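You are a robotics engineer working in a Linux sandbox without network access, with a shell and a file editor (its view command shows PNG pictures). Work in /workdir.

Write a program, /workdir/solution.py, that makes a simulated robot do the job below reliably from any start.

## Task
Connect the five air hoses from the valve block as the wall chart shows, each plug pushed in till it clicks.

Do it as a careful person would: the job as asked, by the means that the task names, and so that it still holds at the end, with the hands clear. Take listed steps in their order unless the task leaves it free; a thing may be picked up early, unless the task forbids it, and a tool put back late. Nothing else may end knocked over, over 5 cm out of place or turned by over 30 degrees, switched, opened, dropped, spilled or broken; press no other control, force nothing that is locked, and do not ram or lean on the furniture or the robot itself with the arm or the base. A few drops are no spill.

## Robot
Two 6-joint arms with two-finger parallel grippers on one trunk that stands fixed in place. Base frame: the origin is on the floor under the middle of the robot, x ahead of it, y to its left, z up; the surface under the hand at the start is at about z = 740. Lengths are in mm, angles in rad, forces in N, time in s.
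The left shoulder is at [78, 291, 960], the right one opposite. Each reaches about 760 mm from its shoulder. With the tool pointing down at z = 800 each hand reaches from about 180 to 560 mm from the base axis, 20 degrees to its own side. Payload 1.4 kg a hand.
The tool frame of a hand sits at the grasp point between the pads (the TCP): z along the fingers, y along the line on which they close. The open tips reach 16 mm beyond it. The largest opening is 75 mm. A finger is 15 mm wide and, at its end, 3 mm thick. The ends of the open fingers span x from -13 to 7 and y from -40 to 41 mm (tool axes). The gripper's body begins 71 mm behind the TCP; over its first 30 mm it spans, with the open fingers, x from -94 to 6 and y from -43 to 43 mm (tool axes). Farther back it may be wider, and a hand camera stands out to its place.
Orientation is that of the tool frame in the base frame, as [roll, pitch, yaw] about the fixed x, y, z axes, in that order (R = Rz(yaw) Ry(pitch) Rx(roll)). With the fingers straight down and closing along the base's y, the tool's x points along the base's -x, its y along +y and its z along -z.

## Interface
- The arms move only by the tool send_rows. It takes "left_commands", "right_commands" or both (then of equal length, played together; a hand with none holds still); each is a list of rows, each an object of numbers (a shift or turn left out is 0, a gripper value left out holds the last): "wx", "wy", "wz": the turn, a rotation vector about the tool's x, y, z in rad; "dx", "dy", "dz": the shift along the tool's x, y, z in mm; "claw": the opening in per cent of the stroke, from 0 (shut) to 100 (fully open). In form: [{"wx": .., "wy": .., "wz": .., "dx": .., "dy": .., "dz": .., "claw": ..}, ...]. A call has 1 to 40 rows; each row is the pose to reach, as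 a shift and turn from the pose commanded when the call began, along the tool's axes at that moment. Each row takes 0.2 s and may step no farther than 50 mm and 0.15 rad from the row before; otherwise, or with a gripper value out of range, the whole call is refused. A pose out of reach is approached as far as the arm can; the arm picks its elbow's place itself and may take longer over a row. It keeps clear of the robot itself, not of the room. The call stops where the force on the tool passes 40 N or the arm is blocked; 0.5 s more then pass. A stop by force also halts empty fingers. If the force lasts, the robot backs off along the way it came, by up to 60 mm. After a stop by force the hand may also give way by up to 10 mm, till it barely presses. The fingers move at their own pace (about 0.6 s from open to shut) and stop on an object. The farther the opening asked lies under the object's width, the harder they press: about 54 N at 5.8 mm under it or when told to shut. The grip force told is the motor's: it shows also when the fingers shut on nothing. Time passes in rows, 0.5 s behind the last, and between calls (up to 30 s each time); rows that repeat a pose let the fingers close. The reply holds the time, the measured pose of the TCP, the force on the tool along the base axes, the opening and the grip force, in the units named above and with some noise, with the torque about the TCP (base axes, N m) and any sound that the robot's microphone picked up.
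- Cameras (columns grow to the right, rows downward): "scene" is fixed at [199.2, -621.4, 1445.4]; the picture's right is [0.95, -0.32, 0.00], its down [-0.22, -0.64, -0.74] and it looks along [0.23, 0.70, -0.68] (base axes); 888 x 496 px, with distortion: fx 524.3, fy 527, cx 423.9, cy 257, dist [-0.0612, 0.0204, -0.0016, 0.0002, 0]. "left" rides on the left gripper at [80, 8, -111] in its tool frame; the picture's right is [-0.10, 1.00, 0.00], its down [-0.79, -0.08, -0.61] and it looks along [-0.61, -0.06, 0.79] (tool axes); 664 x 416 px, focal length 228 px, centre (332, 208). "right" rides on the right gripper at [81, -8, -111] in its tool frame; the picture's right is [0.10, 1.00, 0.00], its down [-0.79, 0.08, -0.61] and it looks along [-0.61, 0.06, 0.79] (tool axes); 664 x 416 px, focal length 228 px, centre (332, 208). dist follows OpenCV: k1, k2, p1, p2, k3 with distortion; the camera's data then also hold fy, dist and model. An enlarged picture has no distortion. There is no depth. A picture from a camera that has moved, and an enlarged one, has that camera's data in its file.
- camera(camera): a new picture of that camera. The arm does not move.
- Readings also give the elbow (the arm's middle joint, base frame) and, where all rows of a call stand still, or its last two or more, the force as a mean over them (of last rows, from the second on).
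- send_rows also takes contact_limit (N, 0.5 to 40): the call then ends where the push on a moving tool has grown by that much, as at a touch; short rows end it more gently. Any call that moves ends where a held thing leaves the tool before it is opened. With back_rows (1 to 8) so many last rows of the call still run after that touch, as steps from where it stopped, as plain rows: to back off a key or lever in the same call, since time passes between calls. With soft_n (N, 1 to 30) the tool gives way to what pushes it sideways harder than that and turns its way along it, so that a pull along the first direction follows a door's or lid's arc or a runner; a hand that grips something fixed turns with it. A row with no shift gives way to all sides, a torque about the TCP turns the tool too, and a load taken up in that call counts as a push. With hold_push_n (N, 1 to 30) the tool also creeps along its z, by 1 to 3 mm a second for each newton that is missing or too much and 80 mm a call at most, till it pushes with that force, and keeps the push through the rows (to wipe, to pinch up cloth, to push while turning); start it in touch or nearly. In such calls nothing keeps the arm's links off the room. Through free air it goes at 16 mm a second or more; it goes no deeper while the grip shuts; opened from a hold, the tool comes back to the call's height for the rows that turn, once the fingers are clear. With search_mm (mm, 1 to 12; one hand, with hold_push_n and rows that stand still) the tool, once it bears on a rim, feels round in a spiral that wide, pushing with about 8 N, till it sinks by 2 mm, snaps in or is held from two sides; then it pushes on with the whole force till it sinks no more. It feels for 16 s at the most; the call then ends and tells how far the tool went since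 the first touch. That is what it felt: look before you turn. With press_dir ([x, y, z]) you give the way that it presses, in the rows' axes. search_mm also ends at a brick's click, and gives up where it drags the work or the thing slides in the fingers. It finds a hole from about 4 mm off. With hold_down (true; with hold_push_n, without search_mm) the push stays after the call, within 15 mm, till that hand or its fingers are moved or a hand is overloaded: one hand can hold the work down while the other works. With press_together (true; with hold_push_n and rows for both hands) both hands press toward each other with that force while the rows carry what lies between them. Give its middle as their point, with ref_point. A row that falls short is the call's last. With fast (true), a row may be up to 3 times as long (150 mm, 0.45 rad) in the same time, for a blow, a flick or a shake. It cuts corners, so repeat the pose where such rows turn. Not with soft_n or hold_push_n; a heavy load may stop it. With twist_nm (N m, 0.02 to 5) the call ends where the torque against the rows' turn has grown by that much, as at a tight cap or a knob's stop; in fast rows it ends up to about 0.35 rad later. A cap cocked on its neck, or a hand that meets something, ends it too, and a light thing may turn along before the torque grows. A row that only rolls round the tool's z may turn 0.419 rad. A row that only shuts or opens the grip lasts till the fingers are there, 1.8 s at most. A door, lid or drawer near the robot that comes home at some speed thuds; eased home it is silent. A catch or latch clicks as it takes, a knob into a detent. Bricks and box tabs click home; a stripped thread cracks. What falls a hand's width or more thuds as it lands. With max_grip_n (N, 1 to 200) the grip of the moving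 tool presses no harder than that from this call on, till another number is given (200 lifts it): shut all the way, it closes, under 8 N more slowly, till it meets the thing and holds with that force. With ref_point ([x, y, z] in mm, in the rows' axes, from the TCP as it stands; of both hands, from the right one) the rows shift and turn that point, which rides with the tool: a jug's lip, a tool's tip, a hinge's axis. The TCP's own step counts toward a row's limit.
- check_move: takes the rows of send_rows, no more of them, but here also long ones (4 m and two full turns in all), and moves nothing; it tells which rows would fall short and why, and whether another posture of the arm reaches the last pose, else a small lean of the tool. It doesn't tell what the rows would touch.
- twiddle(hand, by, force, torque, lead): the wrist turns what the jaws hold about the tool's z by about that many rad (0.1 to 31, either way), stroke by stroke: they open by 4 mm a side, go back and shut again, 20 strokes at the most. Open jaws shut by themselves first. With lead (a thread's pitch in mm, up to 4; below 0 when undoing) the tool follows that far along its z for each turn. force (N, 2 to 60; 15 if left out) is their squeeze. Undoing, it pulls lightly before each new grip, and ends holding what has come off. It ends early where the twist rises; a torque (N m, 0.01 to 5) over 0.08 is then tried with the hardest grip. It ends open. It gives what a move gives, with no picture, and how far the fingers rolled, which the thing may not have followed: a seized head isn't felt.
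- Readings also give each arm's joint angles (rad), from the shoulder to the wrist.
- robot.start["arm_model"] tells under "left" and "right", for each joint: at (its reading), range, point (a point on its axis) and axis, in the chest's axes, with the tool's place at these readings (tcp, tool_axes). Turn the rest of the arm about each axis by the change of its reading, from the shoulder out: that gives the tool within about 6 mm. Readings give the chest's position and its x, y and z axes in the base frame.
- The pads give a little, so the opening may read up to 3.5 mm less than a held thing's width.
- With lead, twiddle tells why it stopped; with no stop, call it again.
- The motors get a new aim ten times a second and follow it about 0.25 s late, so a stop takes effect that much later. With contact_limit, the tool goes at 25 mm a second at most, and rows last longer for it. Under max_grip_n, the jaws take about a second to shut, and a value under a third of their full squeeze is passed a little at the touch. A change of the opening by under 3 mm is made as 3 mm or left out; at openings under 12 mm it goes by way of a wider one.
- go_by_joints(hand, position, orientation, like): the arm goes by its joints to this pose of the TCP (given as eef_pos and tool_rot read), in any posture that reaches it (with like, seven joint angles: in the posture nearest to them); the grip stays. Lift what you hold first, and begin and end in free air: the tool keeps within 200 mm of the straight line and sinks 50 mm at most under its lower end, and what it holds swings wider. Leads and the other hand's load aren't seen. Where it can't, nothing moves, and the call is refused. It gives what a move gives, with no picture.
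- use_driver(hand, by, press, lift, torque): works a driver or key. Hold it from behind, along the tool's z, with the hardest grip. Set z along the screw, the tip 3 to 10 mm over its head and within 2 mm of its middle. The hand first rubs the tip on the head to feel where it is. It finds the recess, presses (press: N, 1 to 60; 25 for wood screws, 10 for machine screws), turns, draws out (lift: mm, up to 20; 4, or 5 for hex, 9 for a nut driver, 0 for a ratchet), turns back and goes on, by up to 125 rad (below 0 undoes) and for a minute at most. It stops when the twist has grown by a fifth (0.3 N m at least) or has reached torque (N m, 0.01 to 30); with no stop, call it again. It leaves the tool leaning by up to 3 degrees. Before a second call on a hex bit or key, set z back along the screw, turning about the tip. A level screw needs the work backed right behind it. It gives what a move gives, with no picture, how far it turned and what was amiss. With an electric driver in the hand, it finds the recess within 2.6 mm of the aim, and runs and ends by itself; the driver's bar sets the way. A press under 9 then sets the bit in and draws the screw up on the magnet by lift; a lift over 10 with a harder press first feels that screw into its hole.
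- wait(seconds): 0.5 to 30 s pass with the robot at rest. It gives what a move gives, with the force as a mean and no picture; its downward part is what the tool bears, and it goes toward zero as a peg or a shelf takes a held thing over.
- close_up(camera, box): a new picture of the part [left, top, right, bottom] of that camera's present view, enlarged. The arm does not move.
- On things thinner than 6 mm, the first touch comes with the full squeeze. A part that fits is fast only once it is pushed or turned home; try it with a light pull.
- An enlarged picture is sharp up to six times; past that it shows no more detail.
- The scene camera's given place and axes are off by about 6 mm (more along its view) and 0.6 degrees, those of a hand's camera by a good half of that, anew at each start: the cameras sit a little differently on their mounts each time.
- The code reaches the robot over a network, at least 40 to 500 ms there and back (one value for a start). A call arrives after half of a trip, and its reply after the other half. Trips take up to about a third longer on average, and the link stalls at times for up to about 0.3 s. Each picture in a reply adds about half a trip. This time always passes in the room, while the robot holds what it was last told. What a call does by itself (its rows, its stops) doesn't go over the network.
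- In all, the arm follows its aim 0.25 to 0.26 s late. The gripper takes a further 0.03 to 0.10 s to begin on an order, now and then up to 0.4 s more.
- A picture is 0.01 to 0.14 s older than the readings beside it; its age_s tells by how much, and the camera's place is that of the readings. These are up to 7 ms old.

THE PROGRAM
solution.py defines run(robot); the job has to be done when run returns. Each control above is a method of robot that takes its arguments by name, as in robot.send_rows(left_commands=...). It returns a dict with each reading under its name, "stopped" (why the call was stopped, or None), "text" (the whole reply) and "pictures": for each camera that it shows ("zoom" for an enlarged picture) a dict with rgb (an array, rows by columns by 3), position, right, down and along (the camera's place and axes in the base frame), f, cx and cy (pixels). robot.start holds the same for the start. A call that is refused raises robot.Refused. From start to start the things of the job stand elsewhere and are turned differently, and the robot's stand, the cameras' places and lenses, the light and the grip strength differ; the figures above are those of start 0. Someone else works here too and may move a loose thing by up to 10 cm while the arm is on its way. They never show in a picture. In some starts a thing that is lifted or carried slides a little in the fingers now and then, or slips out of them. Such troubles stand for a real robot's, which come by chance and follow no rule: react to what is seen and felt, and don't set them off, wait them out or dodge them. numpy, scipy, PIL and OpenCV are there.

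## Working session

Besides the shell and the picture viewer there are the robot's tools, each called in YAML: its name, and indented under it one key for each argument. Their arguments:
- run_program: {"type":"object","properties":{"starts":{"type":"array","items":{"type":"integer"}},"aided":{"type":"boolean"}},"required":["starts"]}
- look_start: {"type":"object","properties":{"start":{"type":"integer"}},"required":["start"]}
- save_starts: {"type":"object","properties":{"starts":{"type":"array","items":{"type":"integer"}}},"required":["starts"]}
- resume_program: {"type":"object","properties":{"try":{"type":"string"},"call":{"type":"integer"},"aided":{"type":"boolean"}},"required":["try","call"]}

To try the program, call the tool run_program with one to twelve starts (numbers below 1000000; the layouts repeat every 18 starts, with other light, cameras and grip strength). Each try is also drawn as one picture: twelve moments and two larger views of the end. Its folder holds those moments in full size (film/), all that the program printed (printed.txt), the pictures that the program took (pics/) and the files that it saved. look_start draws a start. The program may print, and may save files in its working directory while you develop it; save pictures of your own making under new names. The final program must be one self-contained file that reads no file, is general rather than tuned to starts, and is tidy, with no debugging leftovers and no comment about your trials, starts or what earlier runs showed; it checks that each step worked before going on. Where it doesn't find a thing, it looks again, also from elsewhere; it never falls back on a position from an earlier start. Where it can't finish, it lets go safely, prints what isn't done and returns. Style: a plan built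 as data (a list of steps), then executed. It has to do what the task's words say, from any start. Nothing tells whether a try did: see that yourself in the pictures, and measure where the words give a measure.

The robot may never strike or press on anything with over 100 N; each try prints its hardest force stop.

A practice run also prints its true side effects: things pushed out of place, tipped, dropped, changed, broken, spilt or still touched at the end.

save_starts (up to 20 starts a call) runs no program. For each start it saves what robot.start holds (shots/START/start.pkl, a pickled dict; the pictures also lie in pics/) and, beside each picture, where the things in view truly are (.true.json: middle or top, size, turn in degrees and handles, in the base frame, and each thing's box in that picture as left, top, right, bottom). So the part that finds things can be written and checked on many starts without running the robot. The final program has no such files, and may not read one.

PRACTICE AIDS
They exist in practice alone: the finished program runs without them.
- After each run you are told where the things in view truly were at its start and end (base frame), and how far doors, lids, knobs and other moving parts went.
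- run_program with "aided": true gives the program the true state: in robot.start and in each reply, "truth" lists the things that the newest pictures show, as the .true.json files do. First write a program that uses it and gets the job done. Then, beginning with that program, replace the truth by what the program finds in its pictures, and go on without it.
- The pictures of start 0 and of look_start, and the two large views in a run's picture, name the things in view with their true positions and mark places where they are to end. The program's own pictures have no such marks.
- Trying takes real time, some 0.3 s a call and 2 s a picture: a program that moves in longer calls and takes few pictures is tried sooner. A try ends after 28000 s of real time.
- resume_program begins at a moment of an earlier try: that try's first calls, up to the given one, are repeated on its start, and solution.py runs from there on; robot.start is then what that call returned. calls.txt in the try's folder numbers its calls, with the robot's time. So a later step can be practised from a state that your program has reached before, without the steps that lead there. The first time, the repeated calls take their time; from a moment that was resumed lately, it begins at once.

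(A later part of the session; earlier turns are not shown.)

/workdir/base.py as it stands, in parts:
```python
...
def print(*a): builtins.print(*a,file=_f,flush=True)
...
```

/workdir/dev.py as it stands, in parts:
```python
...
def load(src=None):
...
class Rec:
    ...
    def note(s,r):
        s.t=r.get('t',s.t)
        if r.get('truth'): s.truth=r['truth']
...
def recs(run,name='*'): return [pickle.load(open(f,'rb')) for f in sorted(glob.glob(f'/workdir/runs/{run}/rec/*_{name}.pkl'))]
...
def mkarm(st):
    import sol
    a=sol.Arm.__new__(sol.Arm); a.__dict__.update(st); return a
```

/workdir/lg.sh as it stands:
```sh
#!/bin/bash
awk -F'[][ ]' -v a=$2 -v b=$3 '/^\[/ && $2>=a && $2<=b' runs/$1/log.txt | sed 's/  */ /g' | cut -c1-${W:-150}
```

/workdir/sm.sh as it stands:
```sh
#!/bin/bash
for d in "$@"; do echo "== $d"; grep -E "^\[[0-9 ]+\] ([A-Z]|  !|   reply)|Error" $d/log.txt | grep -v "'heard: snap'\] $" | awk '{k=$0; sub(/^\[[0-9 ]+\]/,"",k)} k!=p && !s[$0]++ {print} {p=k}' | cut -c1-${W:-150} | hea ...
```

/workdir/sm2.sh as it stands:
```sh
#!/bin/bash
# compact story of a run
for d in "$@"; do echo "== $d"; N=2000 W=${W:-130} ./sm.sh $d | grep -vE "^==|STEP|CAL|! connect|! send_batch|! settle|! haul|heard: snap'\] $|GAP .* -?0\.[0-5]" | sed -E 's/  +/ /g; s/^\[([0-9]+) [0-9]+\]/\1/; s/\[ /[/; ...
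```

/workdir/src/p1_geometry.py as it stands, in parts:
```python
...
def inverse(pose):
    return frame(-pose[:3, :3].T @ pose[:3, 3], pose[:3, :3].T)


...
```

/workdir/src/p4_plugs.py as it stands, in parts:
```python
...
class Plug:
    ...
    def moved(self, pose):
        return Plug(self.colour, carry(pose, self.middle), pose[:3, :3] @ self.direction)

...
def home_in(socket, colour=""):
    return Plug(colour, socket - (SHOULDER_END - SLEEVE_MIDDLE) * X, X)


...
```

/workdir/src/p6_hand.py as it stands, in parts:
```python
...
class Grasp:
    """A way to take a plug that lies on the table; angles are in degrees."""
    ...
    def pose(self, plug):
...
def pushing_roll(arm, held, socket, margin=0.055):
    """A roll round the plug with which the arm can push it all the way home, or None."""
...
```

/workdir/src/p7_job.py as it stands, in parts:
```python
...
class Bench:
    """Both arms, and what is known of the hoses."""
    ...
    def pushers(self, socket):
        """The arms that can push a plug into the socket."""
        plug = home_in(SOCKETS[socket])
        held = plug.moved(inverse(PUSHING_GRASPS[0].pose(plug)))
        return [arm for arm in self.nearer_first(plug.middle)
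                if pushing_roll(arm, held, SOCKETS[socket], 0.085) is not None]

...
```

run_program:
  starts: [44,50,51,39,40,45,46,20,23,24,25,29]

```text
start 44: the program ran to its end; ended at 1037 s after 714 calls; force stops 1, the hardest at 40 N; side effects: none; picture: runs/034_start44/film.png
truly, at the start (base frame, mm): yellow air hose middle [434.0, -44.0, 743.0]; yellow hose plug middle [408.0, 180.0, 747.0], turned -175.0 degrees; yellow hose plug middle [454.0, -268.0, 747.0], turned 4.0 degrees; blue air hose middle [482.0, 115.0, 744.0]; blue hose plug middle [508.0, 338.0, 747.0], turned -11.0 degrees; blue hose plug middle [460.0, -106.0, 747.0], turned 168.0 degrees; green air hose middle [285.0, -1.0, 743.0]; green hose plug middle [300.0, 224.0, 747.0], turned 176.0 degrees; green hose plug middle [266.0, -226.0, 747.0], turned -4.0 degrees; red air hose middle [352.0, 88.0, 743.0]; red hose plug middle [363.0, 313.0, 747.0], turned 177.0 degrees; red hose plug middle [337.0, -137.0, 747.0], turned -3.0 degrees; white air hose middle [459.0, 14.0, 746.0]; white hose plug middle [380.0, 187.0, 750.0], turned 77.0 degrees; white hose plug middle [432.0, -202.0, 747.0], turned 171.0 degrees
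truly, at the end (base frame, mm): yellow air hose middle [432.0, -6.0, 761.0]; yellow hose plug middle [535.0, 122.0, 782.0], turned 90.0 degrees; yellow hose plug middle [535.0, -100.0, 782.0], turned 92.0 degrees; blue air hose middle [441.0, 203.0, 761.0]; blue hose plug middle [535.0, 350.0, 782.0], turned 91.0 degrees; blue hose plug middle [535.0, 86.0, 782.0], turned -126.0 degrees; green air hose middle [445.0, -102.0, 770.0]; green hose plug middle [535.0, 50.0, 782.0], turned 92.0 degrees; green hose plug middle [535.0, -256.0, 782.0], turned 93.0 degrees; red air hose middle [425.0, 114.0, 761.0]; red hose plug middle [535.0, 220.0, 782.0], turned 90.0 degrees; red hose plug middle [535.0, 14.0, 782.0], turned 84.0 degrees; white air hose middle [429.0, -66.0, 765.0]; white hose plug middle [535.0, -22.0, 782.0], turned -93.0 degrees; white hose plug middle [535.0, -178.0, 782.0], turned -92.0 degrees; scrap tray middle [455.0, -450.0, 751.0], turned -90.0 degrees
All five hoses are connected as the chart shows.

start 50: the program ran to its end; ended at 1041 s after 754 calls; force stops 0; side effects: none; picture: runs/034_start50/film.png
truly, at the start (base frame, mm): yellow air hose middle [408.0, 179.0, 743.0]; yellow hose plug middle [463.0, 397.0, 747.0], turned 166.0 degrees; yellow hose plug middle [348.0, -38.0, 747.0], turned -15.0 degrees; blue air hose middle [373.0, 133.0, 746.0]; blue hose plug middle [352.0, 355.0, 747.0], turned 1.0 degrees; blue hose plug middle [419.0, -88.0, 747.0], turned -173.0 degrees; green air hose middle [268.0, 140.0, 743.0]; green hose plug middle [304.0, 363.0, 747.0], turned 167.0 degrees; green hose plug middle [231.0, -82.0, 747.0], turned -10.0 degrees; red air hose middle [283.0, 6.0, 743.0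]; red hose plug middle [312.0, 229.0, 747.0], turned 168.0 degrees; red hose plug middle [260.0, -218.0, 747.0], turned -5.0 degrees; white air hose middle [366.0, 41.0, 745.0]; white hose plug middle [242.0, 45.0, 747.0], turned -37.0 degrees; white hose plug middle [369.0, -141.0, 747.0], turned -19.0 degrees
truly, at the end (base frame, mm): yellow air hose middle [424.0, 37.0, 756.0]; yellow hose plug middle [485.0, 122.0, 782.0], turned 90.0 degrees; yellow hose plug middle [485.0, -100.0, 782.0], turned -91.0 degrees; blue air hose middle [427.0, 177.0, 764.0]; blue hose plug middle [485.0, 350.0, 782.0], turned -89.0 degrees; blue hose plug middle [485.0, 85.0, 782.0], turned -88.0 degrees; green air hose middle [401.0, -111.0, 762.0]; green hose plug middle [485.0, 50.0, 782.0], turned 90.0 degrees; green hose plug middle [485.0, -256.0, 782.0], turned 89.0 degrees; red air hose middle [417.0, 71.0, 766.0]; red hose plug middle [485.0, 220.0, 782.0], turned -90.0 degrees; red hose plug middle [485.0, 14.0, 782.0], turned -93.0 degrees; white air hose middle [441.0, -54.0, 758.0]; white hose plug middle [485.0, -22.0, 782.0], turned 91.0 degrees; white hose plug middle [485.0, -178.0, 782.0], turned -90.0 degrees; scrap tray middle [405.0, -450.0, 751.0], turned -90.0 degrees
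All five hoses are connected as the chart shows.

start 51: the program ran to its end; ended at 1006 s after 687 calls; force stops 0; side effects: none; picture: runs/034_start51/film.png
truly, at the start (base frame, mm): yellow air hose middle [392.0, -23.0, 743.0]; yellow hose plug middle [399.0, 203.0, 747.0], turned 178.0 degrees; yellow hose plug middle [379.0, -248.0, 747.0], turned -3.0 degrees; blue air hose middle [462.0, 106.0, 744.0]; blue hose plug middle [435.0, 330.0, 747.0], turned -176.0 degrees; blue hose plug middle [485.0, -118.0, 747.0], turned 13.0 degrees; green air hose middle [304.0, 142.0, 743.0]; green hose plug middle [330.0, 366.0, 747.0], turned 173.0 degrees; green hose plug middle [273.0, -82.0, 747.0], turned -7.0 degrees; red air hose middle [479.0, -91.0, 743.0]; red hose plug middle [508.0, 132.0, 747.0], turned 172.0 degrees; red hose plug middle [445.0, -314.0, 747.0], turned -8.0 degrees; white air hose middle [460.0, 141.0, 743.0]; white hose plug middle [482.0, 365.0, 747.0], turned 175.0 degrees; white hose plug middle [436.0, -82.0, 747.0], turned -6.0 degrees
truly, at the end (base frame, mm): yellow air hose middle [428.0, 9.0, 759.0]; yellow hose plug middle [535.0, 122.0, 782.0], turned 91.0 degrees; yellow hose plug middle [535.0, -100.0, 782.0], turned -86.0 degrees; blue air hose middle [462.0, 184.0, 766.0]; blue hose plug middle [535.0, 350.0, 782.0], turned -90.0 degrees; blue hose plug middle [535.0, 86.0, 782.0], turned 91.0 degrees; green air hose middle [446.0, -102.0, 765.0]; green hose plug middle [535.0, 50.0, 782.0], turned 91.0 degrees; green hose plug middle [536.0, -256.0, 782.0], turned 86.0 degrees; red air hose middle [491.0, 78.0, 758.0]; red hose plug middle [535.0, 220.0, 782.0], turned -90.0 degrees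; red hose plug middle [535.0, 14.0, 782.0], turned 89.0 degrees; white air hose middle [480.0, -37.0, 762.0]; white hose plug middle [535.0, -22.0, 782.0], turned 87.0 degrees; white hose plug middle [536.0, -178.0, 782.0], turned 90.0 degrees; scrap tray middle [455.0, -450.0, 751.0], turned -90.0 degrees
All five hoses are connected as the chart shows.

start 39: the program ran to its end; ended at 882 s after 658 calls; force stops 0; side effects: none; picture: runs/034_start39/film.png
truly, at the start (base frame, mm): yellow air hose middle [398.0, 48.0, 743.0]; yellow hose plug middle [398.0, 274.0, 747.0], turned 180.0 degrees; yellow hose plug middle [420.0, -176.0, 747.0], turned 13.0 degrees; blue air hose middle [417.0, -39.0, 745.0]; blue hose plug middle [271.0, 89.0, 747.0], turned -107.0 degrees; blue hose plug middle [428.0, -244.0, 747.0], turned -13.0 degrees; green air hose middle [332.0, 135.0, 743.0]; green hose plug middle [327.0, 360.0, 747.0], turned -179.0 degrees; green hose plug middle [332.0, -91.0, 747.0], turned 0.0 degrees; red air hose middle [376.0, -75.0, 743.0]; red hose plug middle [373.0, 151.0, 747.0], turned -180.0 degrees; red hose plug middle [374.0, -301.0, 747.0], turned 0.0 degrees; white air hose middle [450.0, 78.0, 743.0]; white hose plug middle [494.0, 299.0, 747.0], turned 169.0 degrees; white hose plug middle [428.0, -145.0, 747.0], turned 1.0 degrees; copper nozzle middle [425.0, -640.0, 875.0], turned -90.0 degrees
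truly, at the end (base frame, mm): yellow air hose middle [428.0, 9.0, 759.0]; yellow hose plug middle [535.0, 122.0, 782.0], turned 94.0 degrees; yellow hose plug middle [535.0, -100.0, 782.0], turned 87.0 degrees; blue air hose middle [479.0, 219.0, 766.0]; blue hose plug middle [535.0, 350.0, 782.0], turned -90.0 degrees; blue hose plug middle [535.0, 86.0, 782.0], turned 90.0 degrees; green air hose middle [447.0, -101.0, 766.0]; green hose plug middle [535.0, 50.0, 782.0], turned 92.0 degrees; green hose plug middle [535.0, -256.0, 782.0], turned -93.0 degrees; red air hose middle [431.0, 104.0, 764.0]; red hose plug middle [535.0, 220.0, 782.0], turned -90.0 degrees; red hose plug middle [535.0, 14.0, 782.0], turned -93.0 degrees; white air hose middle [475.0, -50.0, 756.0]; white hose plug middle [535.0, -22.0, 782.0], turned -92.0 degrees; white hose plug middle [535.0, -178.0, 782.0], turned -90.0 degrees; scrap tray middle [455.0, -450.0, 751.0], turned -90.0 degrees
All five hoses are connected as the chart shows.

start 40: the program ran to its end; ended at 1094 s after 783 calls; force stops 0; side effects: none; picture: runs/034_start40/film.png
truly, at the start (base frame, mm): yellow air hose middle [330.0, -21.0, 743.0]; yellow hose plug middle [300.0, 203.0, 747.0], turned -173.0 degrees; yellow hose plug middle [356.0, -245.0, 747.0], turned 7.0 degrees; blue air hose middle [404.0, -75.0, 745.0]; blue hose plug middle [343.0, 142.0, 747.0], turned -166.0 degrees; blue hose plug middle [458.0, -294.0, 747.0], turned 15.0 degrees; green air hose middle [243.0, -144.0, 743.0]; green hose plug middle [242.0, 81.0, 747.0], turned 180.0 degrees; green hose plug middle [240.0, -369.0, 747.0], turned 0.0 degrees; red air hose middle [348.0, -11.0, 744.0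]; red hose plug middle [400.0, 208.0, 747.0], turned 169.0 degrees; red hose plug middle [293.0, -230.0, 747.0], turned -11.0 degrees; white air hose middle [437.0, -8.0, 743.0]; white hose plug middle [460.0, 216.0, 747.0], turned 173.0 degrees; white hose plug middle [404.0, -232.0, 747.0], turned -7.0 degrees
truly, at the end (base frame, mm): yellow air hose middle [393.0, -111.0, 759.0]; yellow hose plug middle [485.0, -28.0, 782.0], turned 88.0 degrees; yellow hose plug middle [485.0, -250.0, 782.0], turned -91.0 degrees; blue air hose middle [428.0, 25.0, 767.0]; blue hose plug middle [485.0, 199.0, 782.0], turned -87.0 degrees; blue hose plug middle [485.0, -64.0, 782.0], turned 93.0 degrees; green air hose middle [398.0, -253.0, 761.0]; green hose plug middle [485.0, -100.0, 782.0], turned 91.0 degrees; green hose plug middle [485.0, -406.0, 782.0], turned 91.0 degrees; red air hose middle [382.0, -53.0, 758.0]; red hose plug middle [485.0, 70.0, 782.0], turned 92.0 degrees; red hose plug middle [485.0, -136.0, 782.0], turned 76.0 degrees; white air hose middle [437.0, -192.0, 763.0]; white hose plug middle [485.0, -172.0, 782.0], turned -89.0 degrees; white hose plug middle [485.0, -328.0, 782.0], turned -91.0 degrees; scrap tray middle [405.0, -600.0, 751.0], turned -90.0 degrees
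All five hoses are connected as the chart shows.

start 45: the program ran to its end; ended at 2113 s after 1510 calls; force stops 0; side effects: none; picture: runs/034_start45/film.png
truly, at the start (base frame, mm): yellow air hose middle [385.0, 190.0, 743.0]; yellow hose plug middle [362.0, 414.0, 747.0], turned -175.0 degrees; yellow hose plug middle [404.0, -35.0, 747.0], turned 5.0 degrees; blue air hose middle [495.0, -14.0, 743.0]; blue hose plug middle [474.0, 210.0, 747.0], turned 160.0 degrees; blue hose plug middle [511.0, -238.0, 747.0], turned 2.0 degrees; green air hose middle [385.0, -3.0, 744.0]; green hose plug middle [327.0, 214.0, 747.0], turned -169.0 degrees; green hose plug middle [436.0, -222.0, 747.0], turned 16.0 degrees; red air hose middle [346.0, 63.0, 743.0]; red hose plug middle [352.0, 287.0, 747.0], turned -179.0 degrees; red hose plug middle [332.0, -162.0, 747.0], turned -3.0 degrees; white air hose middle [441.0, 181.0, 746.0]; white hose plug middle [480.0, 374.0, 747.0], turned -177.0 degrees; white hose plug middle [275.0, 116.0, 747.0], turned -105.0 degrees
truly, at the end (base frame, mm): yellow air hose middle [435.0, 69.0, 756.0]; yellow hose plug middle [535.0, 172.0, 782.0], turned 90.0 degrees; yellow hose plug middle [535.0, -50.0, 782.0], turned -90.0 degrees; blue air hose middle [496.0, 231.0, 768.0]; blue hose plug middle [535.0, 400.0, 782.0], turned -88.0 degrees; blue hose plug middle [535.0, 136.0, 782.0], turned 89.0 degrees; green air hose middle [458.0, -44.0, 767.0]; green hose plug middle [535.0, 100.0, 782.0], turned 89.0 degrees; green hose plug middle [536.0, -206.0, 782.0], turned 91.0 degrees; red air hose middle [404.0, -55.0, 755.0]; red hose plug middle [364.0, -102.0, 750.0], turned 59.0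 degrees; red hose plug middle [535.0, 64.0, 782.0], turned 90.0 degrees; white air hose middle [506.0, 8.0, 773.0]; white hose plug middle [535.0, 28.0, 782.0], turned 94.0 degrees; white hose plug middle [535.0, -128.0, 782.0], turned 89.0 degrees; scrap tray middle [455.0, -400.0, 751.0], turned -90.0 degrees
Not done: the red hose at its port (the red plug cannot be pushed as it lies in the fingers).

start 46: the program ran to its end; ended at 1182 s after 762 calls; force stops 0; side effects: none; picture: runs/034_start46/film.png
truly, at the start (base frame, mm): yellow air hose middle [392.0, 118.0, 743.0]; yellow hose plug middle [382.0, 343.0, 747.0], turned -178.0 degrees; yellow hose plug middle [398.0, -107.0, 747.0], turned 2.0 degrees; blue air hose middle [465.0, 83.0, 743.0]; blue hose plug middle [436.0, 306.0, 747.0], turned -174.0 degrees; blue hose plug middle [489.0, -140.0, 747.0], turned 38.0 degrees; green air hose middle [336.0, -77.0, 743.0]; green hose plug middle [306.0, 146.0, 747.0], turned -173.0 degrees; green hose plug middle [362.0, -301.0, 747.0], turned 7.0 degrees; red air hose middle [367.0, -10.0, 743.0]; red hose plug middle [339.0, 214.0, 747.0], turned -173.0 degrees; red hose plug middle [391.0, -234.0, 747.0], turned 7.0 degrees; white air hose middle [477.0, -31.0, 744.0]; white hose plug middle [437.0, 190.0, 747.0], turned -172.0 degrees; white hose plug middle [514.0, -252.0, 747.0], turned 10.0 degrees; copper nozzle middle [425.0, -690.0, 875.0], turned -90.0 degrees
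truly, at the end (base frame, mm): yellow air hose middle [434.0, -25.0, 768.0]; yellow hose plug middle [535.0, 72.0, 782.0], turned 82.0 degrees; yellow hose plug middle [535.0, -150.0, 782.0], turned -90.0 degrees; blue air hose middle [445.0, 151.0, 758.0]; blue hose plug middle [535.0, 300.0, 782.0], turned -90.0 degrees; blue hose plug middle [535.0, 36.0, 782.0], turned -91.0 degrees; green air hose middle [443.0, -152.0, 783.0]; green hose plug middle [535.0, 0.0, 782.0], turned 91.0 degrees; green hose plug middle [535.0, -306.0, 782.0], turned 89.0 degrees; red air hose middle [425.0, 64.0, 763.0]; red hose plug middle [535.0, 170.0, 782.0], turned 88.0 degrees; red hose plug middle [535.0, -36.0, 782.0], turned -85.0 degrees; white air hose middle [450.0, -132.0, 774.0]; white hose plug middle [535.0, -72.0, 782.0], turned 90.0 degrees; white hose plug middle [535.0, -228.0, 782.0], turned 90.0 degrees; scrap tray middle [455.0, -500.0, 751.0], turned -90.0 degrees
All five hoses are connected as the chart shows.

start 20: the program ran to its end; ended at 833 s after 622 calls; force stops 0; side effects: none; picture: runs/034_start20/film.png
truly, at the start (base frame, mm): yellow air hose middle [310.0, 165.0, 743.0]; yellow hose plug middle [305.0, 390.0, 747.0], turned -179.0 degrees; yellow hose plug middle [310.0, -61.0, 747.0], turned 1.0 degrees; blue air hose middle [355.0, -27.0, 743.0]; blue hose plug middle [402.0, 194.0, 747.0], turned 167.0 degrees; blue hose plug middle [303.0, -246.0, 747.0], turned -13.0 degrees; green air hose middle [222.0, -36.0, 743.0]; green hose plug middle [210.0, 189.0, 747.0], turned -178.0 degrees; green hose plug middle [229.0, -261.0, 747.0], turned 2.0 degrees; red air hose middle [328.0, 177.0, 744.0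]; red hose plug middle [382.0, 396.0, 747.0], turned 165.0 degrees; red hose plug middle [267.0, -40.0, 747.0], turned -16.0 degrees; white air hose middle [415.0, 90.0, 743.0]; white hose plug middle [417.0, 316.0, 747.0], turned 179.0 degrees; white hose plug middle [409.0, -135.0, 747.0], turned -1.0 degrees
truly, at the end (base frame, mm): yellow air hose middle [336.0, 30.0, 761.0]; yellow hose plug middle [435.0, 122.0, 782.0], turned 94.0 degrees; yellow hose plug middle [435.0, -100.0, 782.0], turned -88.0 degrees; blue air hose middle [341.0, 204.0, 764.0]; blue hose plug middle [435.0, 350.0, 782.0], turned -92.0 degrees; blue hose plug middle [435.0, 86.0, 782.0], turned 88.0 degrees; green air hose middle [347.0, -103.0, 763.0]; green hose plug middle [435.0, 50.0, 782.0], turned 91.0 degrees; green hose plug middle [435.0, -256.0, 782.0], turned 92.0 degrees; red air hose middle [326.0, 113.0, 759.0]; red hose plug middle [435.0, 220.0, 782.0], turned 86.0 degrees; red hose plug middle [435.0, 14.0, 782.0], turned 91.0 degrees; white air hose middle [389.0, -51.0, 756.0]; white hose plug middle [435.0, -22.0, 782.0], turned -103.0 degrees; white hose plug middle [435.0, -178.0, 782.0], turned -90.0 degrees; scrap tray middle [355.0, -450.0, 751.0], turned -90.0 degrees
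All five hoses are connected as the chart shows.

start 23: the program ran to its end; ended at 1114 s after 615 calls; force stops 0; side effects: none; picture: runs/034_start23/film.png
truly, at the start (base frame, mm): yellow air hose middle [346.0, 116.0, 743.0]; yellow hose plug middle [333.0, 341.0, 747.0], turned -177.0 degrees; yellow hose plug middle [354.0, -110.0, 747.0], turned 2.0 degrees; blue air hose middle [422.0, 138.0, 743.0]; blue hose plug middle [409.0, 363.0, 747.0], turned -177.0 degrees; blue hose plug middle [432.0, -87.0, 747.0], turned 3.0 degrees; green air hose middle [292.0, -39.0, 743.0]; green hose plug middle [239.0, 180.0, 747.0], turned -171.0 degrees; green hose plug middle [344.0, -258.0, 747.0], turned 13.0 degrees; red air hose middle [280.0, 8.0, 744.0]; red hose plug middle [287.0, 233.0, 747.0], turned 177.0 degrees; red hose plug middle [267.0, -217.0, 747.0], turned -3.0 degrees; white air hose middle [396.0, 72.0, 743.0]; white hose plug middle [380.0, 297.0, 747.0], turned -177.0 degrees; white hose plug middle [406.0, -153.0, 747.0], turned 3.0 degrees
truly, at the end (base frame, mm): yellow air hose middle [378.0, 20.0, 762.0]; yellow hose plug middle [485.0, 122.0, 782.0], turned -152.0 degrees; yellow hose plug middle [485.0, -100.0, 782.0], turned 88.0 degrees; blue air hose middle [385.0, 217.0, 762.0]; blue hose plug middle [485.0, 350.0, 782.0], turned 89.0 degrees; blue hose plug middle [485.0, 86.0, 782.0], turned 88.0 degrees; green air hose middle [395.0, -102.0, 769.0]; green hose plug middle [485.0, 50.0, 782.0], turned 91.0 degrees; green hose plug middle [485.0, -256.0, 782.0], turned 93.0 degrees; red air hose middle [375.0, 114.0, 761.0]; red hose plug middle [485.0, 220.0, 782.0], turned 90.0 degrees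; red hose plug middle [485.0, 14.0, 782.0], turned 88.0 degrees; white air hose middle [393.0, -85.0, 761.0]; white hose plug middle [485.0, -22.0, 782.0], turned 89.0 degrees; white hose plug middle [485.0, -178.0, 782.0], turned -90.0 degrees; scrap tray middle [405.0, -450.0, 751.0], turned -90.0 degrees
All five hoses are connected as the chart shows.

start 24: the program ran to its end; ended at 1225 s after 760 calls; force stops 0; side effects: none; picture: runs/034_start24/film.png
truly, at the start (base frame, mm): yellow air hose middle [447.0, -41.0, 743.0]; yellow hose plug middle [464.0, 183.0, 747.0], turned 175.0 degrees; yellow hose plug middle [426.0, -266.0, 747.0], turned -5.0 degrees; blue air hose middle [447.0, 147.0, 743.0]; blue hose plug middle [462.0, 372.0, 747.0], turned 176.0 degrees; blue hose plug middle [428.0, -78.0, 747.0], turned -4.0 degrees; green air hose middle [270.0, 181.0, 743.0]; green hose plug middle [305.0, 403.0, 747.0], turned 170.0 degrees; green hose plug middle [230.0, -41.0, 747.0], turned -10.0 degrees; red air hose middle [284.0, 98.0, 743.0]; red hose plug middle [337.0, 317.0, 747.0], turned 166.0 degrees; red hose plug middle [226.0, -120.0, 747.0], turned -14.0 degrees; white air hose middle [348.0, 29.0, 743.0]; white hose plug middle [361.0, 254.0, 747.0], turned 176.0 degrees; white hose plug middle [330.0, -196.0, 747.0], turned -4.0 degrees
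truly, at the end (base frame, mm): yellow air hose middle [384.0, -7.0, 758.0]; yellow hose plug middle [485.0, 122.0, 782.0], turned 95.0 degrees; yellow hose plug middle [485.0, -100.0, 782.0], turned -88.0 degrees; blue air hose middle [406.0, 187.0, 761.0]; blue hose plug middle [485.0, 350.0, 782.0], turned 92.0 degrees; blue hose plug middle [485.0, 86.0, 782.0], turned 89.0 degrees; green air hose middle [395.0, -102.0, 768.0]; green hose plug middle [485.0, 50.0, 782.0], turned 92.0 degrees; green hose plug middle [485.0, -256.0, 782.0], turned 91.0 degrees; red air hose middle [375.0, 115.0, 761.0]; red hose plug middle [485.0, 220.0, 782.0], turned 90.0 degrees; red hose plug middle [485.0, 14.0, 782.0], turned 88.0 degrees; white air hose middle [423.0, -34.0, 763.0]; white hose plug middle [485.0, -22.0, 782.0], turned 91.0 degrees; white hose plug middle [485.0, -178.0, 782.0], turned -90.0 degrees; scrap tray middle [405.0, -450.0, 751.0], turned -90.0 degrees
All five hoses are connected as the chart shows.

start 25: the program ran to its end; ended at 966 s after 680 calls; force stops 0; side effects: none; picture: runs/034_start25/film.png
truly, at the start (base frame, mm): yellow air hose middle [279.0, 140.0, 743.0]; yellow hose plug middle [269.0, 365.0, 747.0], turned -178.0 degrees; yellow hose plug middle [284.0, -86.0, 747.0], turned 2.0 degrees; blue air hose middle [376.0, 138.0, 743.0]; blue hose plug middle [338.0, 360.0, 747.0], turned -171.0 degrees; blue hose plug middle [410.0, -85.0, 747.0], turned 9.0 degrees; green air hose middle [210.0, -40.0, 743.0]; green hose plug middle [186.0, 182.0, 747.0], turned -177.0 degrees; green hose plug middle [230.0, -264.0, 747.0], turned 5.0 degrees; red air hose middle [213.0, 90.0, 744.0];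 red hose plug middle [191.0, 310.0, 747.0], turned 6.0 degrees; red hose plug middle [235.0, -129.0, 747.0], turned 174.0 degrees; white air hose middle [346.0, 9.0, 743.0]; white hose plug middle [312.0, 232.0, 747.0], turned -172.0 degrees; white hose plug middle [376.0, -214.0, 747.0], turned 8.0 degrees
truly, at the end (base frame, mm): yellow air hose middle [330.0, 12.0, 757.0]; yellow hose plug middle [435.0, 122.0, 782.0], turned 92.0 degrees; yellow hose plug middle [435.0, -100.0, 782.0], turned -86.0 degrees; blue air hose middle [358.0, 188.0, 759.0]; blue hose plug middle [435.0, 350.0, 782.0], turned 90.0 degrees; blue hose plug middle [435.0, 85.0, 782.0], turned 92.0 degrees; green air hose middle [346.0, -102.0, 765.0]; green hose plug middle [435.0, 50.0, 782.0], turned 91.0 degrees; green hose plug middle [435.0, -256.0, 782.0], turned 93.0 degrees; red air hose middle [326.0, 118.0, 760.0]; red hose plug middle [435.0, 220.0, 782.0], turned -91.0 degrees; red hose plug middle [435.0, 14.0, 782.0], turned 86.0 degrees; white air hose middle [379.0, -37.0, 762.0]; white hose plug middle [435.0, -22.0, 782.0], turned 85.0 degrees; white hose plug middle [435.0, -178.0, 782.0], turned -91.0 degrees; scrap tray middle [355.0, -450.0, 751.0], turned -90.0 degrees
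All five hoses are connected as the chart shows.

start 29: the program ran to its end; ended at 1033 s after 710 calls; force stops 0; side effects: none; picture: runs/034_start29/film.png
truly, at the start (base frame, mm): yellow air hose middle [345.0, -42.0, 743.0]; yellow hose plug middle [343.0, 184.0, 747.0], turned -180.0 degrees; yellow hose plug middle [343.0, -267.0, 747.0], turned 0.0 degrees; blue air hose middle [439.0, -62.0, 743.0]; blue hose plug middle [421.0, 162.0, 747.0], turned 177.0 degrees; blue hose plug middle [455.0, -287.0, 747.0], turned 4.0 degrees; green air hose middle [223.0, 2.0, 743.0]; green hose plug middle [220.0, 227.0, 747.0], turned -180.0 degrees; green hose plug middle [220.0, -224.0, 747.0], turned 0.0 degrees; red air hose middle [441.0, 83.0, 743.0]; red hose plug middle [414.0, 307.0, 747.0], turned -173.0 degrees; red hose plug middle [464.0, -142.0, 747.0], turned 6.0 degrees; white air hose middle [393.0, -56.0, 743.0]; white hose plug middle [387.0, 169.0, 747.0], turned -179.0 degrees; white hose plug middle [395.0, -282.0, 747.0], turned 1.0 degrees; scrap tray middle [405.0, -550.0, 751.0], turned -90.0 degrees
truly, at the end (base frame, mm): yellow air hose middle [377.0, -86.0, 763.0]; yellow hose plug middle [485.0, 22.0, 782.0], turned 91.0 degrees; yellow hose plug middle [485.0, -200.0, 782.0], turned 88.0 degrees; blue air hose middle [390.0, 106.0, 765.0]; blue hose plug middle [485.0, 250.0, 782.0], turned 90.0 degrees; blue hose plug middle [485.0, -14.0, 782.0], turned 88.0 degrees; green air hose middle [396.0, -202.0, 767.0]; green hose plug middle [485.0, -50.0, 782.0], turned 90.0 degrees; green hose plug middle [486.0, -356.0, 782.0], turned 90.0 degrees; red air hose middle [377.0, 23.0, 760.0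]; red hose plug middle [485.0, 120.0, 782.0], turned 88.0 degrees; red hose plug middle [485.0, -86.0, 782.0], turned 90.0 degrees; white air hose middle [378.0, -179.0, 758.0]; white hose plug middle [485.0, -122.0, 782.0], turned 90.0 degrees; white hose plug middle [485.0, -278.0, 782.0], turned 90.0 degrees; scrap tray middle [405.0, -550.0, 751.0], turned -90.0 degrees
All five hoses are connected as the chart shows.
```

```bash
cd /workdir; mkdir -p old/src_034; cp src/*.py old/src_034; sed -i 's/! haul|/! haul|! take_up|/; s/s\/left\/L\//s\/ROOM made\/ROOM\/; s\/ yaw\/\/; s\/left\/L\//' sm2.sh; ./sm2.sh runs/034_start45 | cut -c1-2500
```

```text
== runs/034_start45
100 PLAN b3 b0 w6 w8 y2 y7 g4 g9 r5 r1 b>w g>r w>g w>r w>y
116 ROOM blue b>w g>r w>g w>r w>y; 120 TAKE R blue [-44 -330] -86 (15, 0, 0) ; 131 REST [-92 -216 17] -60; 143 TAKE L blue [-98 -230] -79 (30, 0, 10) ; 173 DONE blue 3
177 TAKE L white [-66 265] 93 (15, 0, 0) aside; 189 REST [-250 115 17] 90; 204 TAKE L blue [-88 100] 89 ; 241 DONE blue 0
254 ROOM white w>r w>y; 258 TAKE L white [-125 176] -113 (30, 7, 10) ; 269 ! close_on the fingers have missed the white plug ; 276 TAKE L white [-117 168] -111 (30, 0, 20) ; 311 DONE white 6
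315 TAKE R white [-187 86] 163 (30, -13, -20) ; 349 DONE white 8
364 ROOM yellow b>w; 368 TAKE L yellow [-182 305] 95 ; 398 DONE yellow 2
402 TAKE L yellow [-135 -115] -79 ; 433 DONE yellow 7
446 ROOM green b>w y>b y>g y>w; 450 TAKE L green [-179 119] 92 (30, 0, -10) ; 484 DONE green 4
488 TAKE R green [-96 -292] -45 ; 518 DONE green 9
529 ROOM red b>w g>b g>r g>w r>b r>y y>b y>w; 533 TAKE L red [-223 -246] -84 ; 569 DONE red 5
573 TAKE L red [-72 -0] -140 (30, 0, -30, True) ; 577 ! close_on the red plug has to be taken another way ; 583 TAKE L red [-71 -0] -141 (30, 7, -30, True) ; 597 REST [-235 -8 17] 60; 614 TAKE L red [-77 -14] -164 (-30, 7, 15) ; 627 REST [-215 12 17] -120; 640 TAKE L red [-217 23] -126 ; 653 REST [-225 -52 17] -120; 664 TAKE L red [-238 -63] -115 (0, 0, 0, True) ; 676 REST [-230 -141 16] 60; 687 TAKE L red [-237 -138] -77 (30, 0, -10) ; 703 REST [-215 -112 17] -60; 715 TAKE L red [-218 -126] -58 (30, 0, -10) ; 729 REST [-195 -92 17] -60; 739 TAKE L red [-199 -107] -63 (30, -7, 0) ; 752 REST [-215 -152 17] -60; 763 TAKE R red [-216 -166] -54 (-15, 0, 0, True) ; 777 REST [-192 -136 17] 120; 787 TAKE L red [-199 -139] -57 (30, -7, 0) ; 801 REST [-175 -112 17] -60; 816 GAP green 4 1.43; 816 RESEAT green 4; 847 TAKE L red [-178 -125] -60 ; 858 REST [-195 -172 17] -60; 868 TAKE L red [-194 -182] -49 ; 879 REST [-175 -132 17] -60; 890 TAKE R red [-175 -146] -60 (0, 0, 0, True) ; 902 REST [-190 -201 16] 120; 913 TAKE L red [-200 -197] -32 (30, 0, -10) ; 923 REST [-198 -155 17] -30; 934 TAKE L red [-197 -164] -28 (30, 0, -10) ; 948 REST [-178 -135 17] -30; 958 TAKE L red [-179 -143] -31 (30, -7, 0) ; 971 REST [-198 -95 17] -30; 981 TAKE R red [-198 -103] -35 (-30, 0, 0, True) ; 995 REST [-198 -156 17] 150; 1007 TAKE L red [-199 -161] -26 (30, -7, 0) ; 1031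 REST [-198 -115 17] -30; 1057 GAP green 9 0.66; 1057 RESEAT green 9; 1069 reply send_rows ['stopped in row 10 (R hand): the arm was blocked; the commanded pose is now the measured one']; 1078 TAKE L red [-197 -124] -29 ; 1092 REST [-198 -175 17] -30; 1103 TAKE L red [-196 -179] -25 ; 1114 REST [-198 -135 17] -30; 1124 TAKE L red [-197 -140] -30 (0, 0, 0) ; 1138 REST [-190 -100 16] -30; 1149 TAKE L red [-200 -101] -38 (30, 0, -10) ; 1162 REST [-198 -155 17] -30; 1174 TAKE L red [-194 -159] -27 (30, 0, -10) ; 1188 REST [-198 -115 17] -30; 1198 TAKE L red [-198 -123] -33 (30, -7, 0) ; 1212 REST [-198 -175 17] -30; 1223 TAKE L red [-196 -179] -24 (15, 7, 0) ; 1241 REST [-194 -138 17] -30; 1252 TAKE L red [-196 -141] -30 (30, -7, 0) ; 1263 REST [-198 -95 17] -30; 1293 TAKE L red [-193 -104] -37 ; 1305 REST [-198 -155 17] -30; 1316 TAKE L red [-193 -161] -26 ; 1330 REST [-198 -115 17] -30; 1340 TAKE L red [-195 -122] -34 (0, 0, 0) ; 1366 REST [-210 -60 16] -60; 1378 TAKE L red [-217 -60] -65 (30, 0, -10) ; 1390 REST [-215 -132 17] -60; 1402 TAKE L red [-212 -143] -57 (30, 0, -10) ; 1413 REST [-175 -132 17] -60; 1423 TA
```

```bash
cd /workdir && ./lg.sh 034_start45 847 860 | head -24; grep "held heel" runs/034_start45/log.txt | tail -12; grep CAL runs/034_start45/log.txt
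```

```text
[847 1169] fit 284 red [-177.55 -125.27 6.51] [ 0.49 -0.86 0.15] q 0.56 off [ 2.45 -3.77 -0.14]
[847 1169] TAKE left red [-178. -125.] yaw -60 (30, 0, 0, False) 
[848 1175] l 16 [-184.01 -116.41 106.92] lead [ -4. 9. -3. -8. -12. -12.] w 21.4 F [-3.4, 3.8, -1.0]
[849 1175] fit 285 red [-172.94 -124.11 11.36] [ 0.45 -0.87 0.21] q 0.59 off [4.65 1.27 4.71]
[850 1177] l 3 [-176.47 -117.15 54.18] lead [-1. 8. 5. -9. -2. -5.] w 21.4 F [2.6, -3.7, 1.1]
[851 1177] fit 286 red [-171.37 -121.65 11.35] [ 0.45 -0.87 0.21] q 0.66 off [ 1.57 2.47 -0.01]
[852 1179] l 2 [-175.95 -114.24 35.7 ] lead [-4. 10. 1. -4. -4. -3.] w 21.4 F [-0.3, -1.3, 0.7]
[852 1179] settle [-0.47 -0.55 0.48] [-0.03 -0.26 -0.19]
[853 1181] l 8 [-175.42 -113.54 18.49] lead [ -2. 13. 5. -13. 1. 1.] w 21.4 F [-2.3, 0.9, 3.2]
[854 1182] l 1 [-175.41 -113.55 18.28] lead [ -0. 14. 10. -24. 5. 3.] w 21.4 F [-5.7, 3.6, 2.9]
[854 1182] settle [0.07 0.13 1.06] [ 0.07 0.26 -0.12]
[855 1182] fit 287 red [-171.64 -120.72 10.62] [ 0.45 -0.87 0.21] q 0.60 off [-0.26 0.93 -0.73]
[856 1184] l 1 [-173.69 -115.21 18.46] lead [ -1. 12. 11. -13. 3. -1.] w 12.1 F [-1.9, 1.6, 3.9]
[857 1185] l 6 [-176.08 -114.24 54.48] lead [-2. -8. -1. -3. 1. 0.] w 12.1 F [-0.3, 0.2, -2.0]
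[858 1185] fit 288 red [-172.51 -121.4 46.84] [ 0.45 -0.87 0.21] q 0.63 off [-0.09 0.05 0.03]
[858 1185] held heel s 7.9 depth 7.9 y -0.1 tilt 17.4 skew 0.1 w 12.1
[858 1185] ! connect Setback the red plug cannot be pushed as it lies in the fingers 
[858 1185] REST [-195. -172. 17.] yaw -60
[859 1188] l 3 [-178.44 -114.39 98.82] lead [ -3. -13. -4. 5. 2. -1.] w 12.1 F [2.4, -2.0, -2.4]
[860 1189] l 4 [-194.25 -171.93 105.77] lead [ 4. 2. -2. 2. 10. 6.] w 12.1 F [-4.2, 4.9, -0.2]
[1188 1652]   held heel s 7.6 depth 7.9 y -0.1 tilt 18.2 skew -0.6 w 12.1
[1212 1686]   held heel s 9.5 depth 6.9 y -0.0 tilt 17.8 skew 0.5 w 12.1
[1241 1727]   held heel s 6.2 depth 5.9 y -0.1 tilt 4.0 skew 0.2 w 12.1
[1263 1758]   held heel s 6.2 depth 6.2 y -0.1 tilt 17.3 skew -0.9 w 12.1
[1305 1818]   held heel s 6.1 depth 7.7 y -0.1 tilt 19.2 skew -0.2 w 12.1
[1330 1852]   held heel s 8.9 depth 7.4 y -0.0 tilt 17.6 skew 0.4 w 12.1
[1366 1900]   held heel s 8.7 depth 9.4 y -0.1 tilt -9.4 skew 0.3 w 12.5
[1390 1934]   held heel s 5.2 depth 8.5 y -0.2 tilt 17.2 skew -2.5 w 12.5
[1413 1966]   held heel s 7.4 depth 8.5 y -0.1 tilt 17.7 skew -1.4 w 12.1
[1436 1999]   held heel s 9.5 depth 6.7 y -0.1 tilt 18.1 skew 0.4 w 12.1
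[1459 2034]   held heel s 19.3 depth -0.4 y -0.1 tilt 150.1 skew 0.2 w 12.1
[1482 2068]   held heel s 8.0 depth 6.4 y -0.1 tilt 15.9 skew -0.4 w 12.1
[34 45] CAL left 13 [0.84 1.8  5.14] [0.17 0.21] [-553.28 -102.51 -743.11] [-3.1  -4.38  1.03] [ 0.33 -0.55 -5.8 ]
[63 84] CAL right 11 [1.1  2.35 7.1 ] [0.18 0.23] [-548.78  -97.01 -752.64] [0.44 0.41 2.74] [-1.11 -1.06 -4.88]
```

```bash
cd /workdir && cat > t27.py <<'E'
from dev import *
S=load()
for run in sys.argv[1:]:
    run=run.split('/')[-1]
    b=S.Bench.__new__(S.Bench); b.arms=[mkarm([s for s in recs(run,'arm') if s['hand']==h][-1]) for h in('left','right')]; b.seated={}
    out=[]
    for k in range(10):
        b.seated={i:'red' for i in range(10)}; b.note(S.End('red',k,0),False)
        s=''
        for a in b.pushers(k):
            plug=S.home_in(S.SOCKETS[k]); ok=[t for t in range(18,44,2) if S.pushing_roll(a,plug.moved(S.inverse(S.Grasp(t).pose(plug))),S.SOCKETS[k]) is not None]
            s+=f'{a.hand[0]}{min(ok,default=0)}-{max(ok,default=0)} ' if len(ok)<13 else a.hand[0]+' '
        out.append(f'{k}:{s}')
    print(run[4:],*out)
E
python t27.py runs/034_start45
```

```text
start45 0:l24-42  1:l24-42  2:l24-42  3:l24-42  4:l24-42 r28-42  5:l24-42 r28-42  6:l24-42 r26-42  7:r24-42 l26-42  8:r24-42  9:r24-42 
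```

```bash
cd /workdir && cat > sm3.sh <<'E'
#!/bin/bash
# only eventful lines
for d in "$@"; do ./sm2.sh $d | sed -E 's/[0-9]+ ROOM [a-z]+[a-z> ]*; //' | grep -E "^==|PLAN|REST|!|GAP|reply|TUG|EXC" | sed -E 's/ ;/;/g; s/; [0-9]+ END.*//' | cut -c1-${C:-700}; done
E
chmod +x sm3.sh; ./sm3.sh runs/034_start{44,50,51,39,40,46,20,23,24,25,29}
```

```text
== runs/034_start44
105 PLAN w8 b3 b0 w6 y7 y2 r5 r1 g4 g9 b>w w>b w>r w>y
173 TAKE L blue [-85 -150] -91; 198 ! enter something holds the L hand back; 199 REST [-150 -131 17] -90; 218 GAP blue 3 inf; 223 TAKE L blue [-155 -140] -78; 259 DONE blue 3
316 TAKE L white [-132 81] 159 (15, 0, 0, True); 334 REST [-170 25 17] -90; 348 TAKE R white [-176 14] 55; 379 DONE white 6
620 TAKE R green [-276 -264] -95 (30, -7, 20); 651 reply send_rows ['heard: snap', 'stopped in row 10 (R hand): the arm was blocked; the commanded pose is now the m; 654 DONE green 9
679 GAP white 8 0.92; 679 RESEAT white 8; 688 reply send_rows ['stopped in row 8 (R hand): the force on the tool passed its limit at 40 N (the readings are fro
== runs/034_start50
109 PLAN y2 y7 w8 b3 b0 g9 r1 w6 r5 g4 b>w b>y g>w r>w w>b w>g w>r w>y
125 TAKE R white [-127 -180] -108 (15, 0, 0, True) aside; 139 REST [-173 -185 17] 60; 153 TAKE L blue [-87 -131] -84 (15, 0, 0) aside; 167 REST [-190 -115 17] -90; 181 TAKE L blue [-143 290] 97 (15, 0, 0) aside; 192 REST [-230 335 17] 90; 207 TAKE L yellow [-35 339] 73 (30, -7, 0); 238 DONE yellow 2
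293 TAKE R white [-173 -181] -145 (15, 0, 0, True); 311 REST [-173 -175 17] -60; 330 TAKE R white [-179 -182] 145 (30, 0, -10); 369 DONE white 8
471 TAKE L green [-269 -122] -98 (15, 0, 0); 482 REST [-134 -138 17] -30; 497 TAKE R green [-139 -148] -36; 525 DONE green 9
530 TAKE L red [-185 170] 78; 571 reply send_rows ['heard: snap', 'stopped in row 10 (L hand): the arm was blocked; the commanded pose is now the me; 574 DONE red 1
== runs/034_start51
105 PLAN r5 r1 b3 b0 w6 w8 y7 y2 g4 g9 b>r b>w
123 TAKE R blue [-67 -158] -82 (15, 0, 0) aside; 137 REST [-210 -255 17] -90; 153 TAKE L blue [-121 153] 73 (15, 0, 0) aside; 164 REST [-172 196 17] 60; 179 TAKE R red [-105 -354] -97; 211 DONE red 5
271 TAKE L white [-66 307] 85 (15, 0, 0) aside; 282 REST [-250 175 17] 90; 304 TAKE L blue [-213 -219] -91; 331 DONE blue 3
335 TAKE L blue [-170 203] 64; 365 reply send_rows ['heard: snap', 'stopped in row 9 (L hand): the arm was blocked; the commanded pose is now the mea; 368 DONE blue 0
427 TAKE L white [-112 -119] -115 (15, 0, 0); 439 REST [-114 -118 17] -30; 455 TAKE R white [-112 -123] -44; 487 DONE white 8
614 TAKE L green [-273 -119] -75 (15, 0, 0); 625 REST [-174 -158 17] -30; 637 TAKE R green [-179 -163] -28; 664 DONE green 9
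== runs/034_start39
102 PLAN w6 w8 b3 b0 y7 y2 r5 r1 g4 g9 b>g b>r b>w b>y
118 TAKE R yellow [-129 -219] -74 (15, 0, 0) aside; 137 ! close_on something holds the R hand back; 137 ! make_room something holds the R hand back; 158 TAKE R blue [-118 -285] -101 (0, 0, 0, True) aside; 171 REST [-210 -241 16] 90; 188 TAKE L white [-50 238] 75; 220 DONE white 6
318 TAKE R blue [-266 85] 156 (15, 0, 0); 332 REST [-114 -2 17] 30; 350 TAKE L blue [-115 3] 57; 383 DONE blue 0
== runs/034_start40
105 PLAN b3 b0 w6 w8 r1 r5 y2 y7 g4 g9 b>r b>w r>y
159 TAKE L white [-39 306] 82 (15, -7, 0) aside; 173 REST [-210 335 17] 90; 186 TAKE L blue [-144 229] 80 (30, 0, -10); 228 DONE blue 0
245 TAKE R white [-213 346] 100; 246 reply send_rows ['R hand out of reach, approached as far as the arm can: row 22 (row 22: the arm would meet the o; 248 reply send_rows ['R hand out of reach, approached as far as the arm can: row 1 (row 1: the arm would meet the oth; 248 ! put_down the R arm fell short; 254 TAKE R white [-213 346] 100; 255 reply send_rows ['R hand out of reach, approached as far as the arm can: row 22 (row 22: the arm would meet the o; 257 reply send_rows ['R hand out of reach, approached as far as the arm can: row 1 (row 1: the arm would meet the oth; 257 ! put_down the R arm fell short; 263 TAKE L white [-213 346] 99 (30, 0, 0, True); 287 ! see_held the white plug lies 
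402 TAKE R white [-127 169] 100 (15, 0, 0) aside; 415 REST [-210 95 17] 90; 431 TAKE L red [-101 298] 75 (30, -7, 0); 463 DONE red 1
== runs/034_start46
104 PLAN w8 b3 b0 w6 y2 y7 r5 r1 g4 g9 b>w w>b
165 TAKE R blue [-89 -146] -76; 191 ! enter the blue plug does not go into its socket; 192 REST [-135 -172 17] -60; 210 GAP blue 3 inf; 216 TAKE R blue [-134 -179] -61; 245 DONE blue 3
390 TAKE R yellow [-139 -88] -80 (30, 0, 10); 401 REST [-138 5 17] -30; 413 TAKE R yellow [-140 -47] -44; 443 ! see_held the yellow plug lies askew in the fingers; 443 ! aim_error the yellow plug lies askew in the fingers; 443 ! enter the yellow plug lies askew in the fingers; 444 REST [-135 -172 17] -60; 464 GAP yellow 7 inf; 468 TAKE R yellow [-105 -184] -50 (-30, 0, 0, True); 482 REST [-138 -56 17] 150; 493 TAKE R yellow [-130 -68] -18 (30, 0, -10); 523 DONE yellow 7
702 GAP white 6 0.75; 702 RESEAT white 6; 722 GAP white 8 0.90; 722 RESEAT white 8; 734 reply send_rows ['stopped in row 10 (R hand): the arm was blocked; the commanded pose is now the measured one']
== runs/034_start20
97 PLAN w6 w8 b3 b0 r1 r5 y2 y7 g4 g9 r>y
205 TAKE L red [-67 335] 73 (15, 0, 0) aside; 219 REST [-190 335 17] 90; 236 TAKE L blue [-140 -290] -101 (30, 0, 10); 249 ! close_on something holds the L hand back; 256 TAKE L blue [-140 -290] -101 (30, 0, 10); 284 DONE blue 3
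547 TAKE R green [-221 -296] -79 (-15, 0, 0); 557 REST [-108 -284 17] -60; 570 TAKE R green [-111 -278] -51; 599 DONE green 9
== runs/034_start23
102 PLAN b3 b0 w6 w8 y2 y7 r5 r1 g4 g9 r>g
120 TAKE L white [-118 236] 93 (15, 0, 0) aside; 131 REST [-190 155 17] 90; 148 TAKE L blue [-66 -129] -84; 179 DONE blue 3
184 TAKE L blue [-47 332] 78; 213 reply send_rows ['heard: snap', 'stopped in row 10 (L hand): the arm was blocked; the commanded pose is now the me; 216 DONE blue 0
276 TAKE R white [-103 -193] -144 (15, 0, 0, True); 288 REST [-107 -225 17] 120; 305 TAKE R white [-110 -223] -105 (30, -7, 20); 345 DONE white 8
== runs/034_start24
102 PLAN y7 y2 b3 b0 w6 w8 r5 r1 g4 g9
120 TAKE L blue [-68 -119] -92 (15, 0, 0) aside; 147 REST [-190 -135 17] -90; 164 TAKE R yellow [-68 -308] -92; 196 DONE yellow 7
201 TAKE L yellow [-20 115] 81 (30, -20, -30); 226 ! close_on the fingers have missed the yellow plug; 232 TAKE L yellow [-19 130] 74 (-30, 13, -30, True); 245 ! close_on the fingers have missed the yellow plug; 251 TAKE L yellow [-18 134] 60 (-15, 20, 0, True); 265 REST [-92 76 17] -120; 277 TAKE L yellow [-94 79] 46 (30, 0, 10); 308 DONE yellow 2
327 TAKE L blue [-196 -146] -96; 340 ! close_on something holds the L hand back; 347 TAKE L blue [-197 -146] -97; 383 DONE blue 3
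487 TAKE R white [-152 -212] -102 (15, 0, 0, True); 498 REST [-147 -225 17] 120; 512 TAKE R white [-148 -220] -81 (30, 0, 10); 547 DONE white 8
682 TAKE R green [-259 -81] -78 (15, 0, 0, True); 693 REST [-167 -225 17] 120; 707 TAKE R green [-173 -221] -52; 737 DONE green 9
== runs/034_start25
95 PLAN b3 b0 w6 w8 y2 y7 r1 r5 g4 g9 r>g
248 TAKE L white [-79 -179] -88; 259 ! close_on something holds the L hand back; 266 TAKE L white [-79 -179] -87; 309 DONE white 8
416 TAKE L red [-257 248] 95 (-30, -13, 15, True); 428 REST [-170 271 17] -90; 441 TAKE L red [-170 276] 90; 475 DONE red 1
525 TAKE L green [-262 119] 93 (-30, -13, 15, True); 533 reply send_rows ['stopped in row 1 (L hand): the held thing left the tool; the commanded pose is now the measured; 533 ! close_on the L arm stopped in row 1 (left hand): the held thing left the tool; the commanded pose is now; 541 TAKE L green [-266 122] 99 (-15, -20, 15, True); 553 REST [-170 156 17] -90; 566 TAKE R green [-170 155] 92; 596 DONE green 4
600 TAKE R green [-225 -272] -84 (15, 7, 0, True); 611 REST [-107 -265 17] 120; 624 TAKE R green [-109 -255] -48; 657 DONE green 9
== runs/034_start29
104 PLAN b3 b0 r1 r5 w6 w8 y7 y2 g4 g9
120 TAKE L white [-107 212] 90 (15, 0, 0) aside; 131 REST [-190 235 17] 90; 150 TAKE R blue [-44 -224] -84 (30, 0, 10); 180 DONE blue 3
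184 TAKE L blue [-93 190] 117 (15, 0, 0, True); 197 ! close_on something holds the L hand back; 203 TAKE L blue [-90 191] 118 (30, 0, 0, True); 224 REST [-125 188 17] -120; 238 TAKE L blue [-135 182] 65; 271 DONE blue 0
563 TAKE R green [-271 270] 90 (30, 7, 0); 576 ! close_on something holds the R hand back; 583 TAKE R green [-271 270] 90 (30, 7, 0); 613 DONE green 4
617 TAKE R green [-273 -163] -73 (-30, 0, 0); 628 REST [-145 -208 17] -60; 641 TAKE R green [-152 -199] -47; 687 DONE green 9
```

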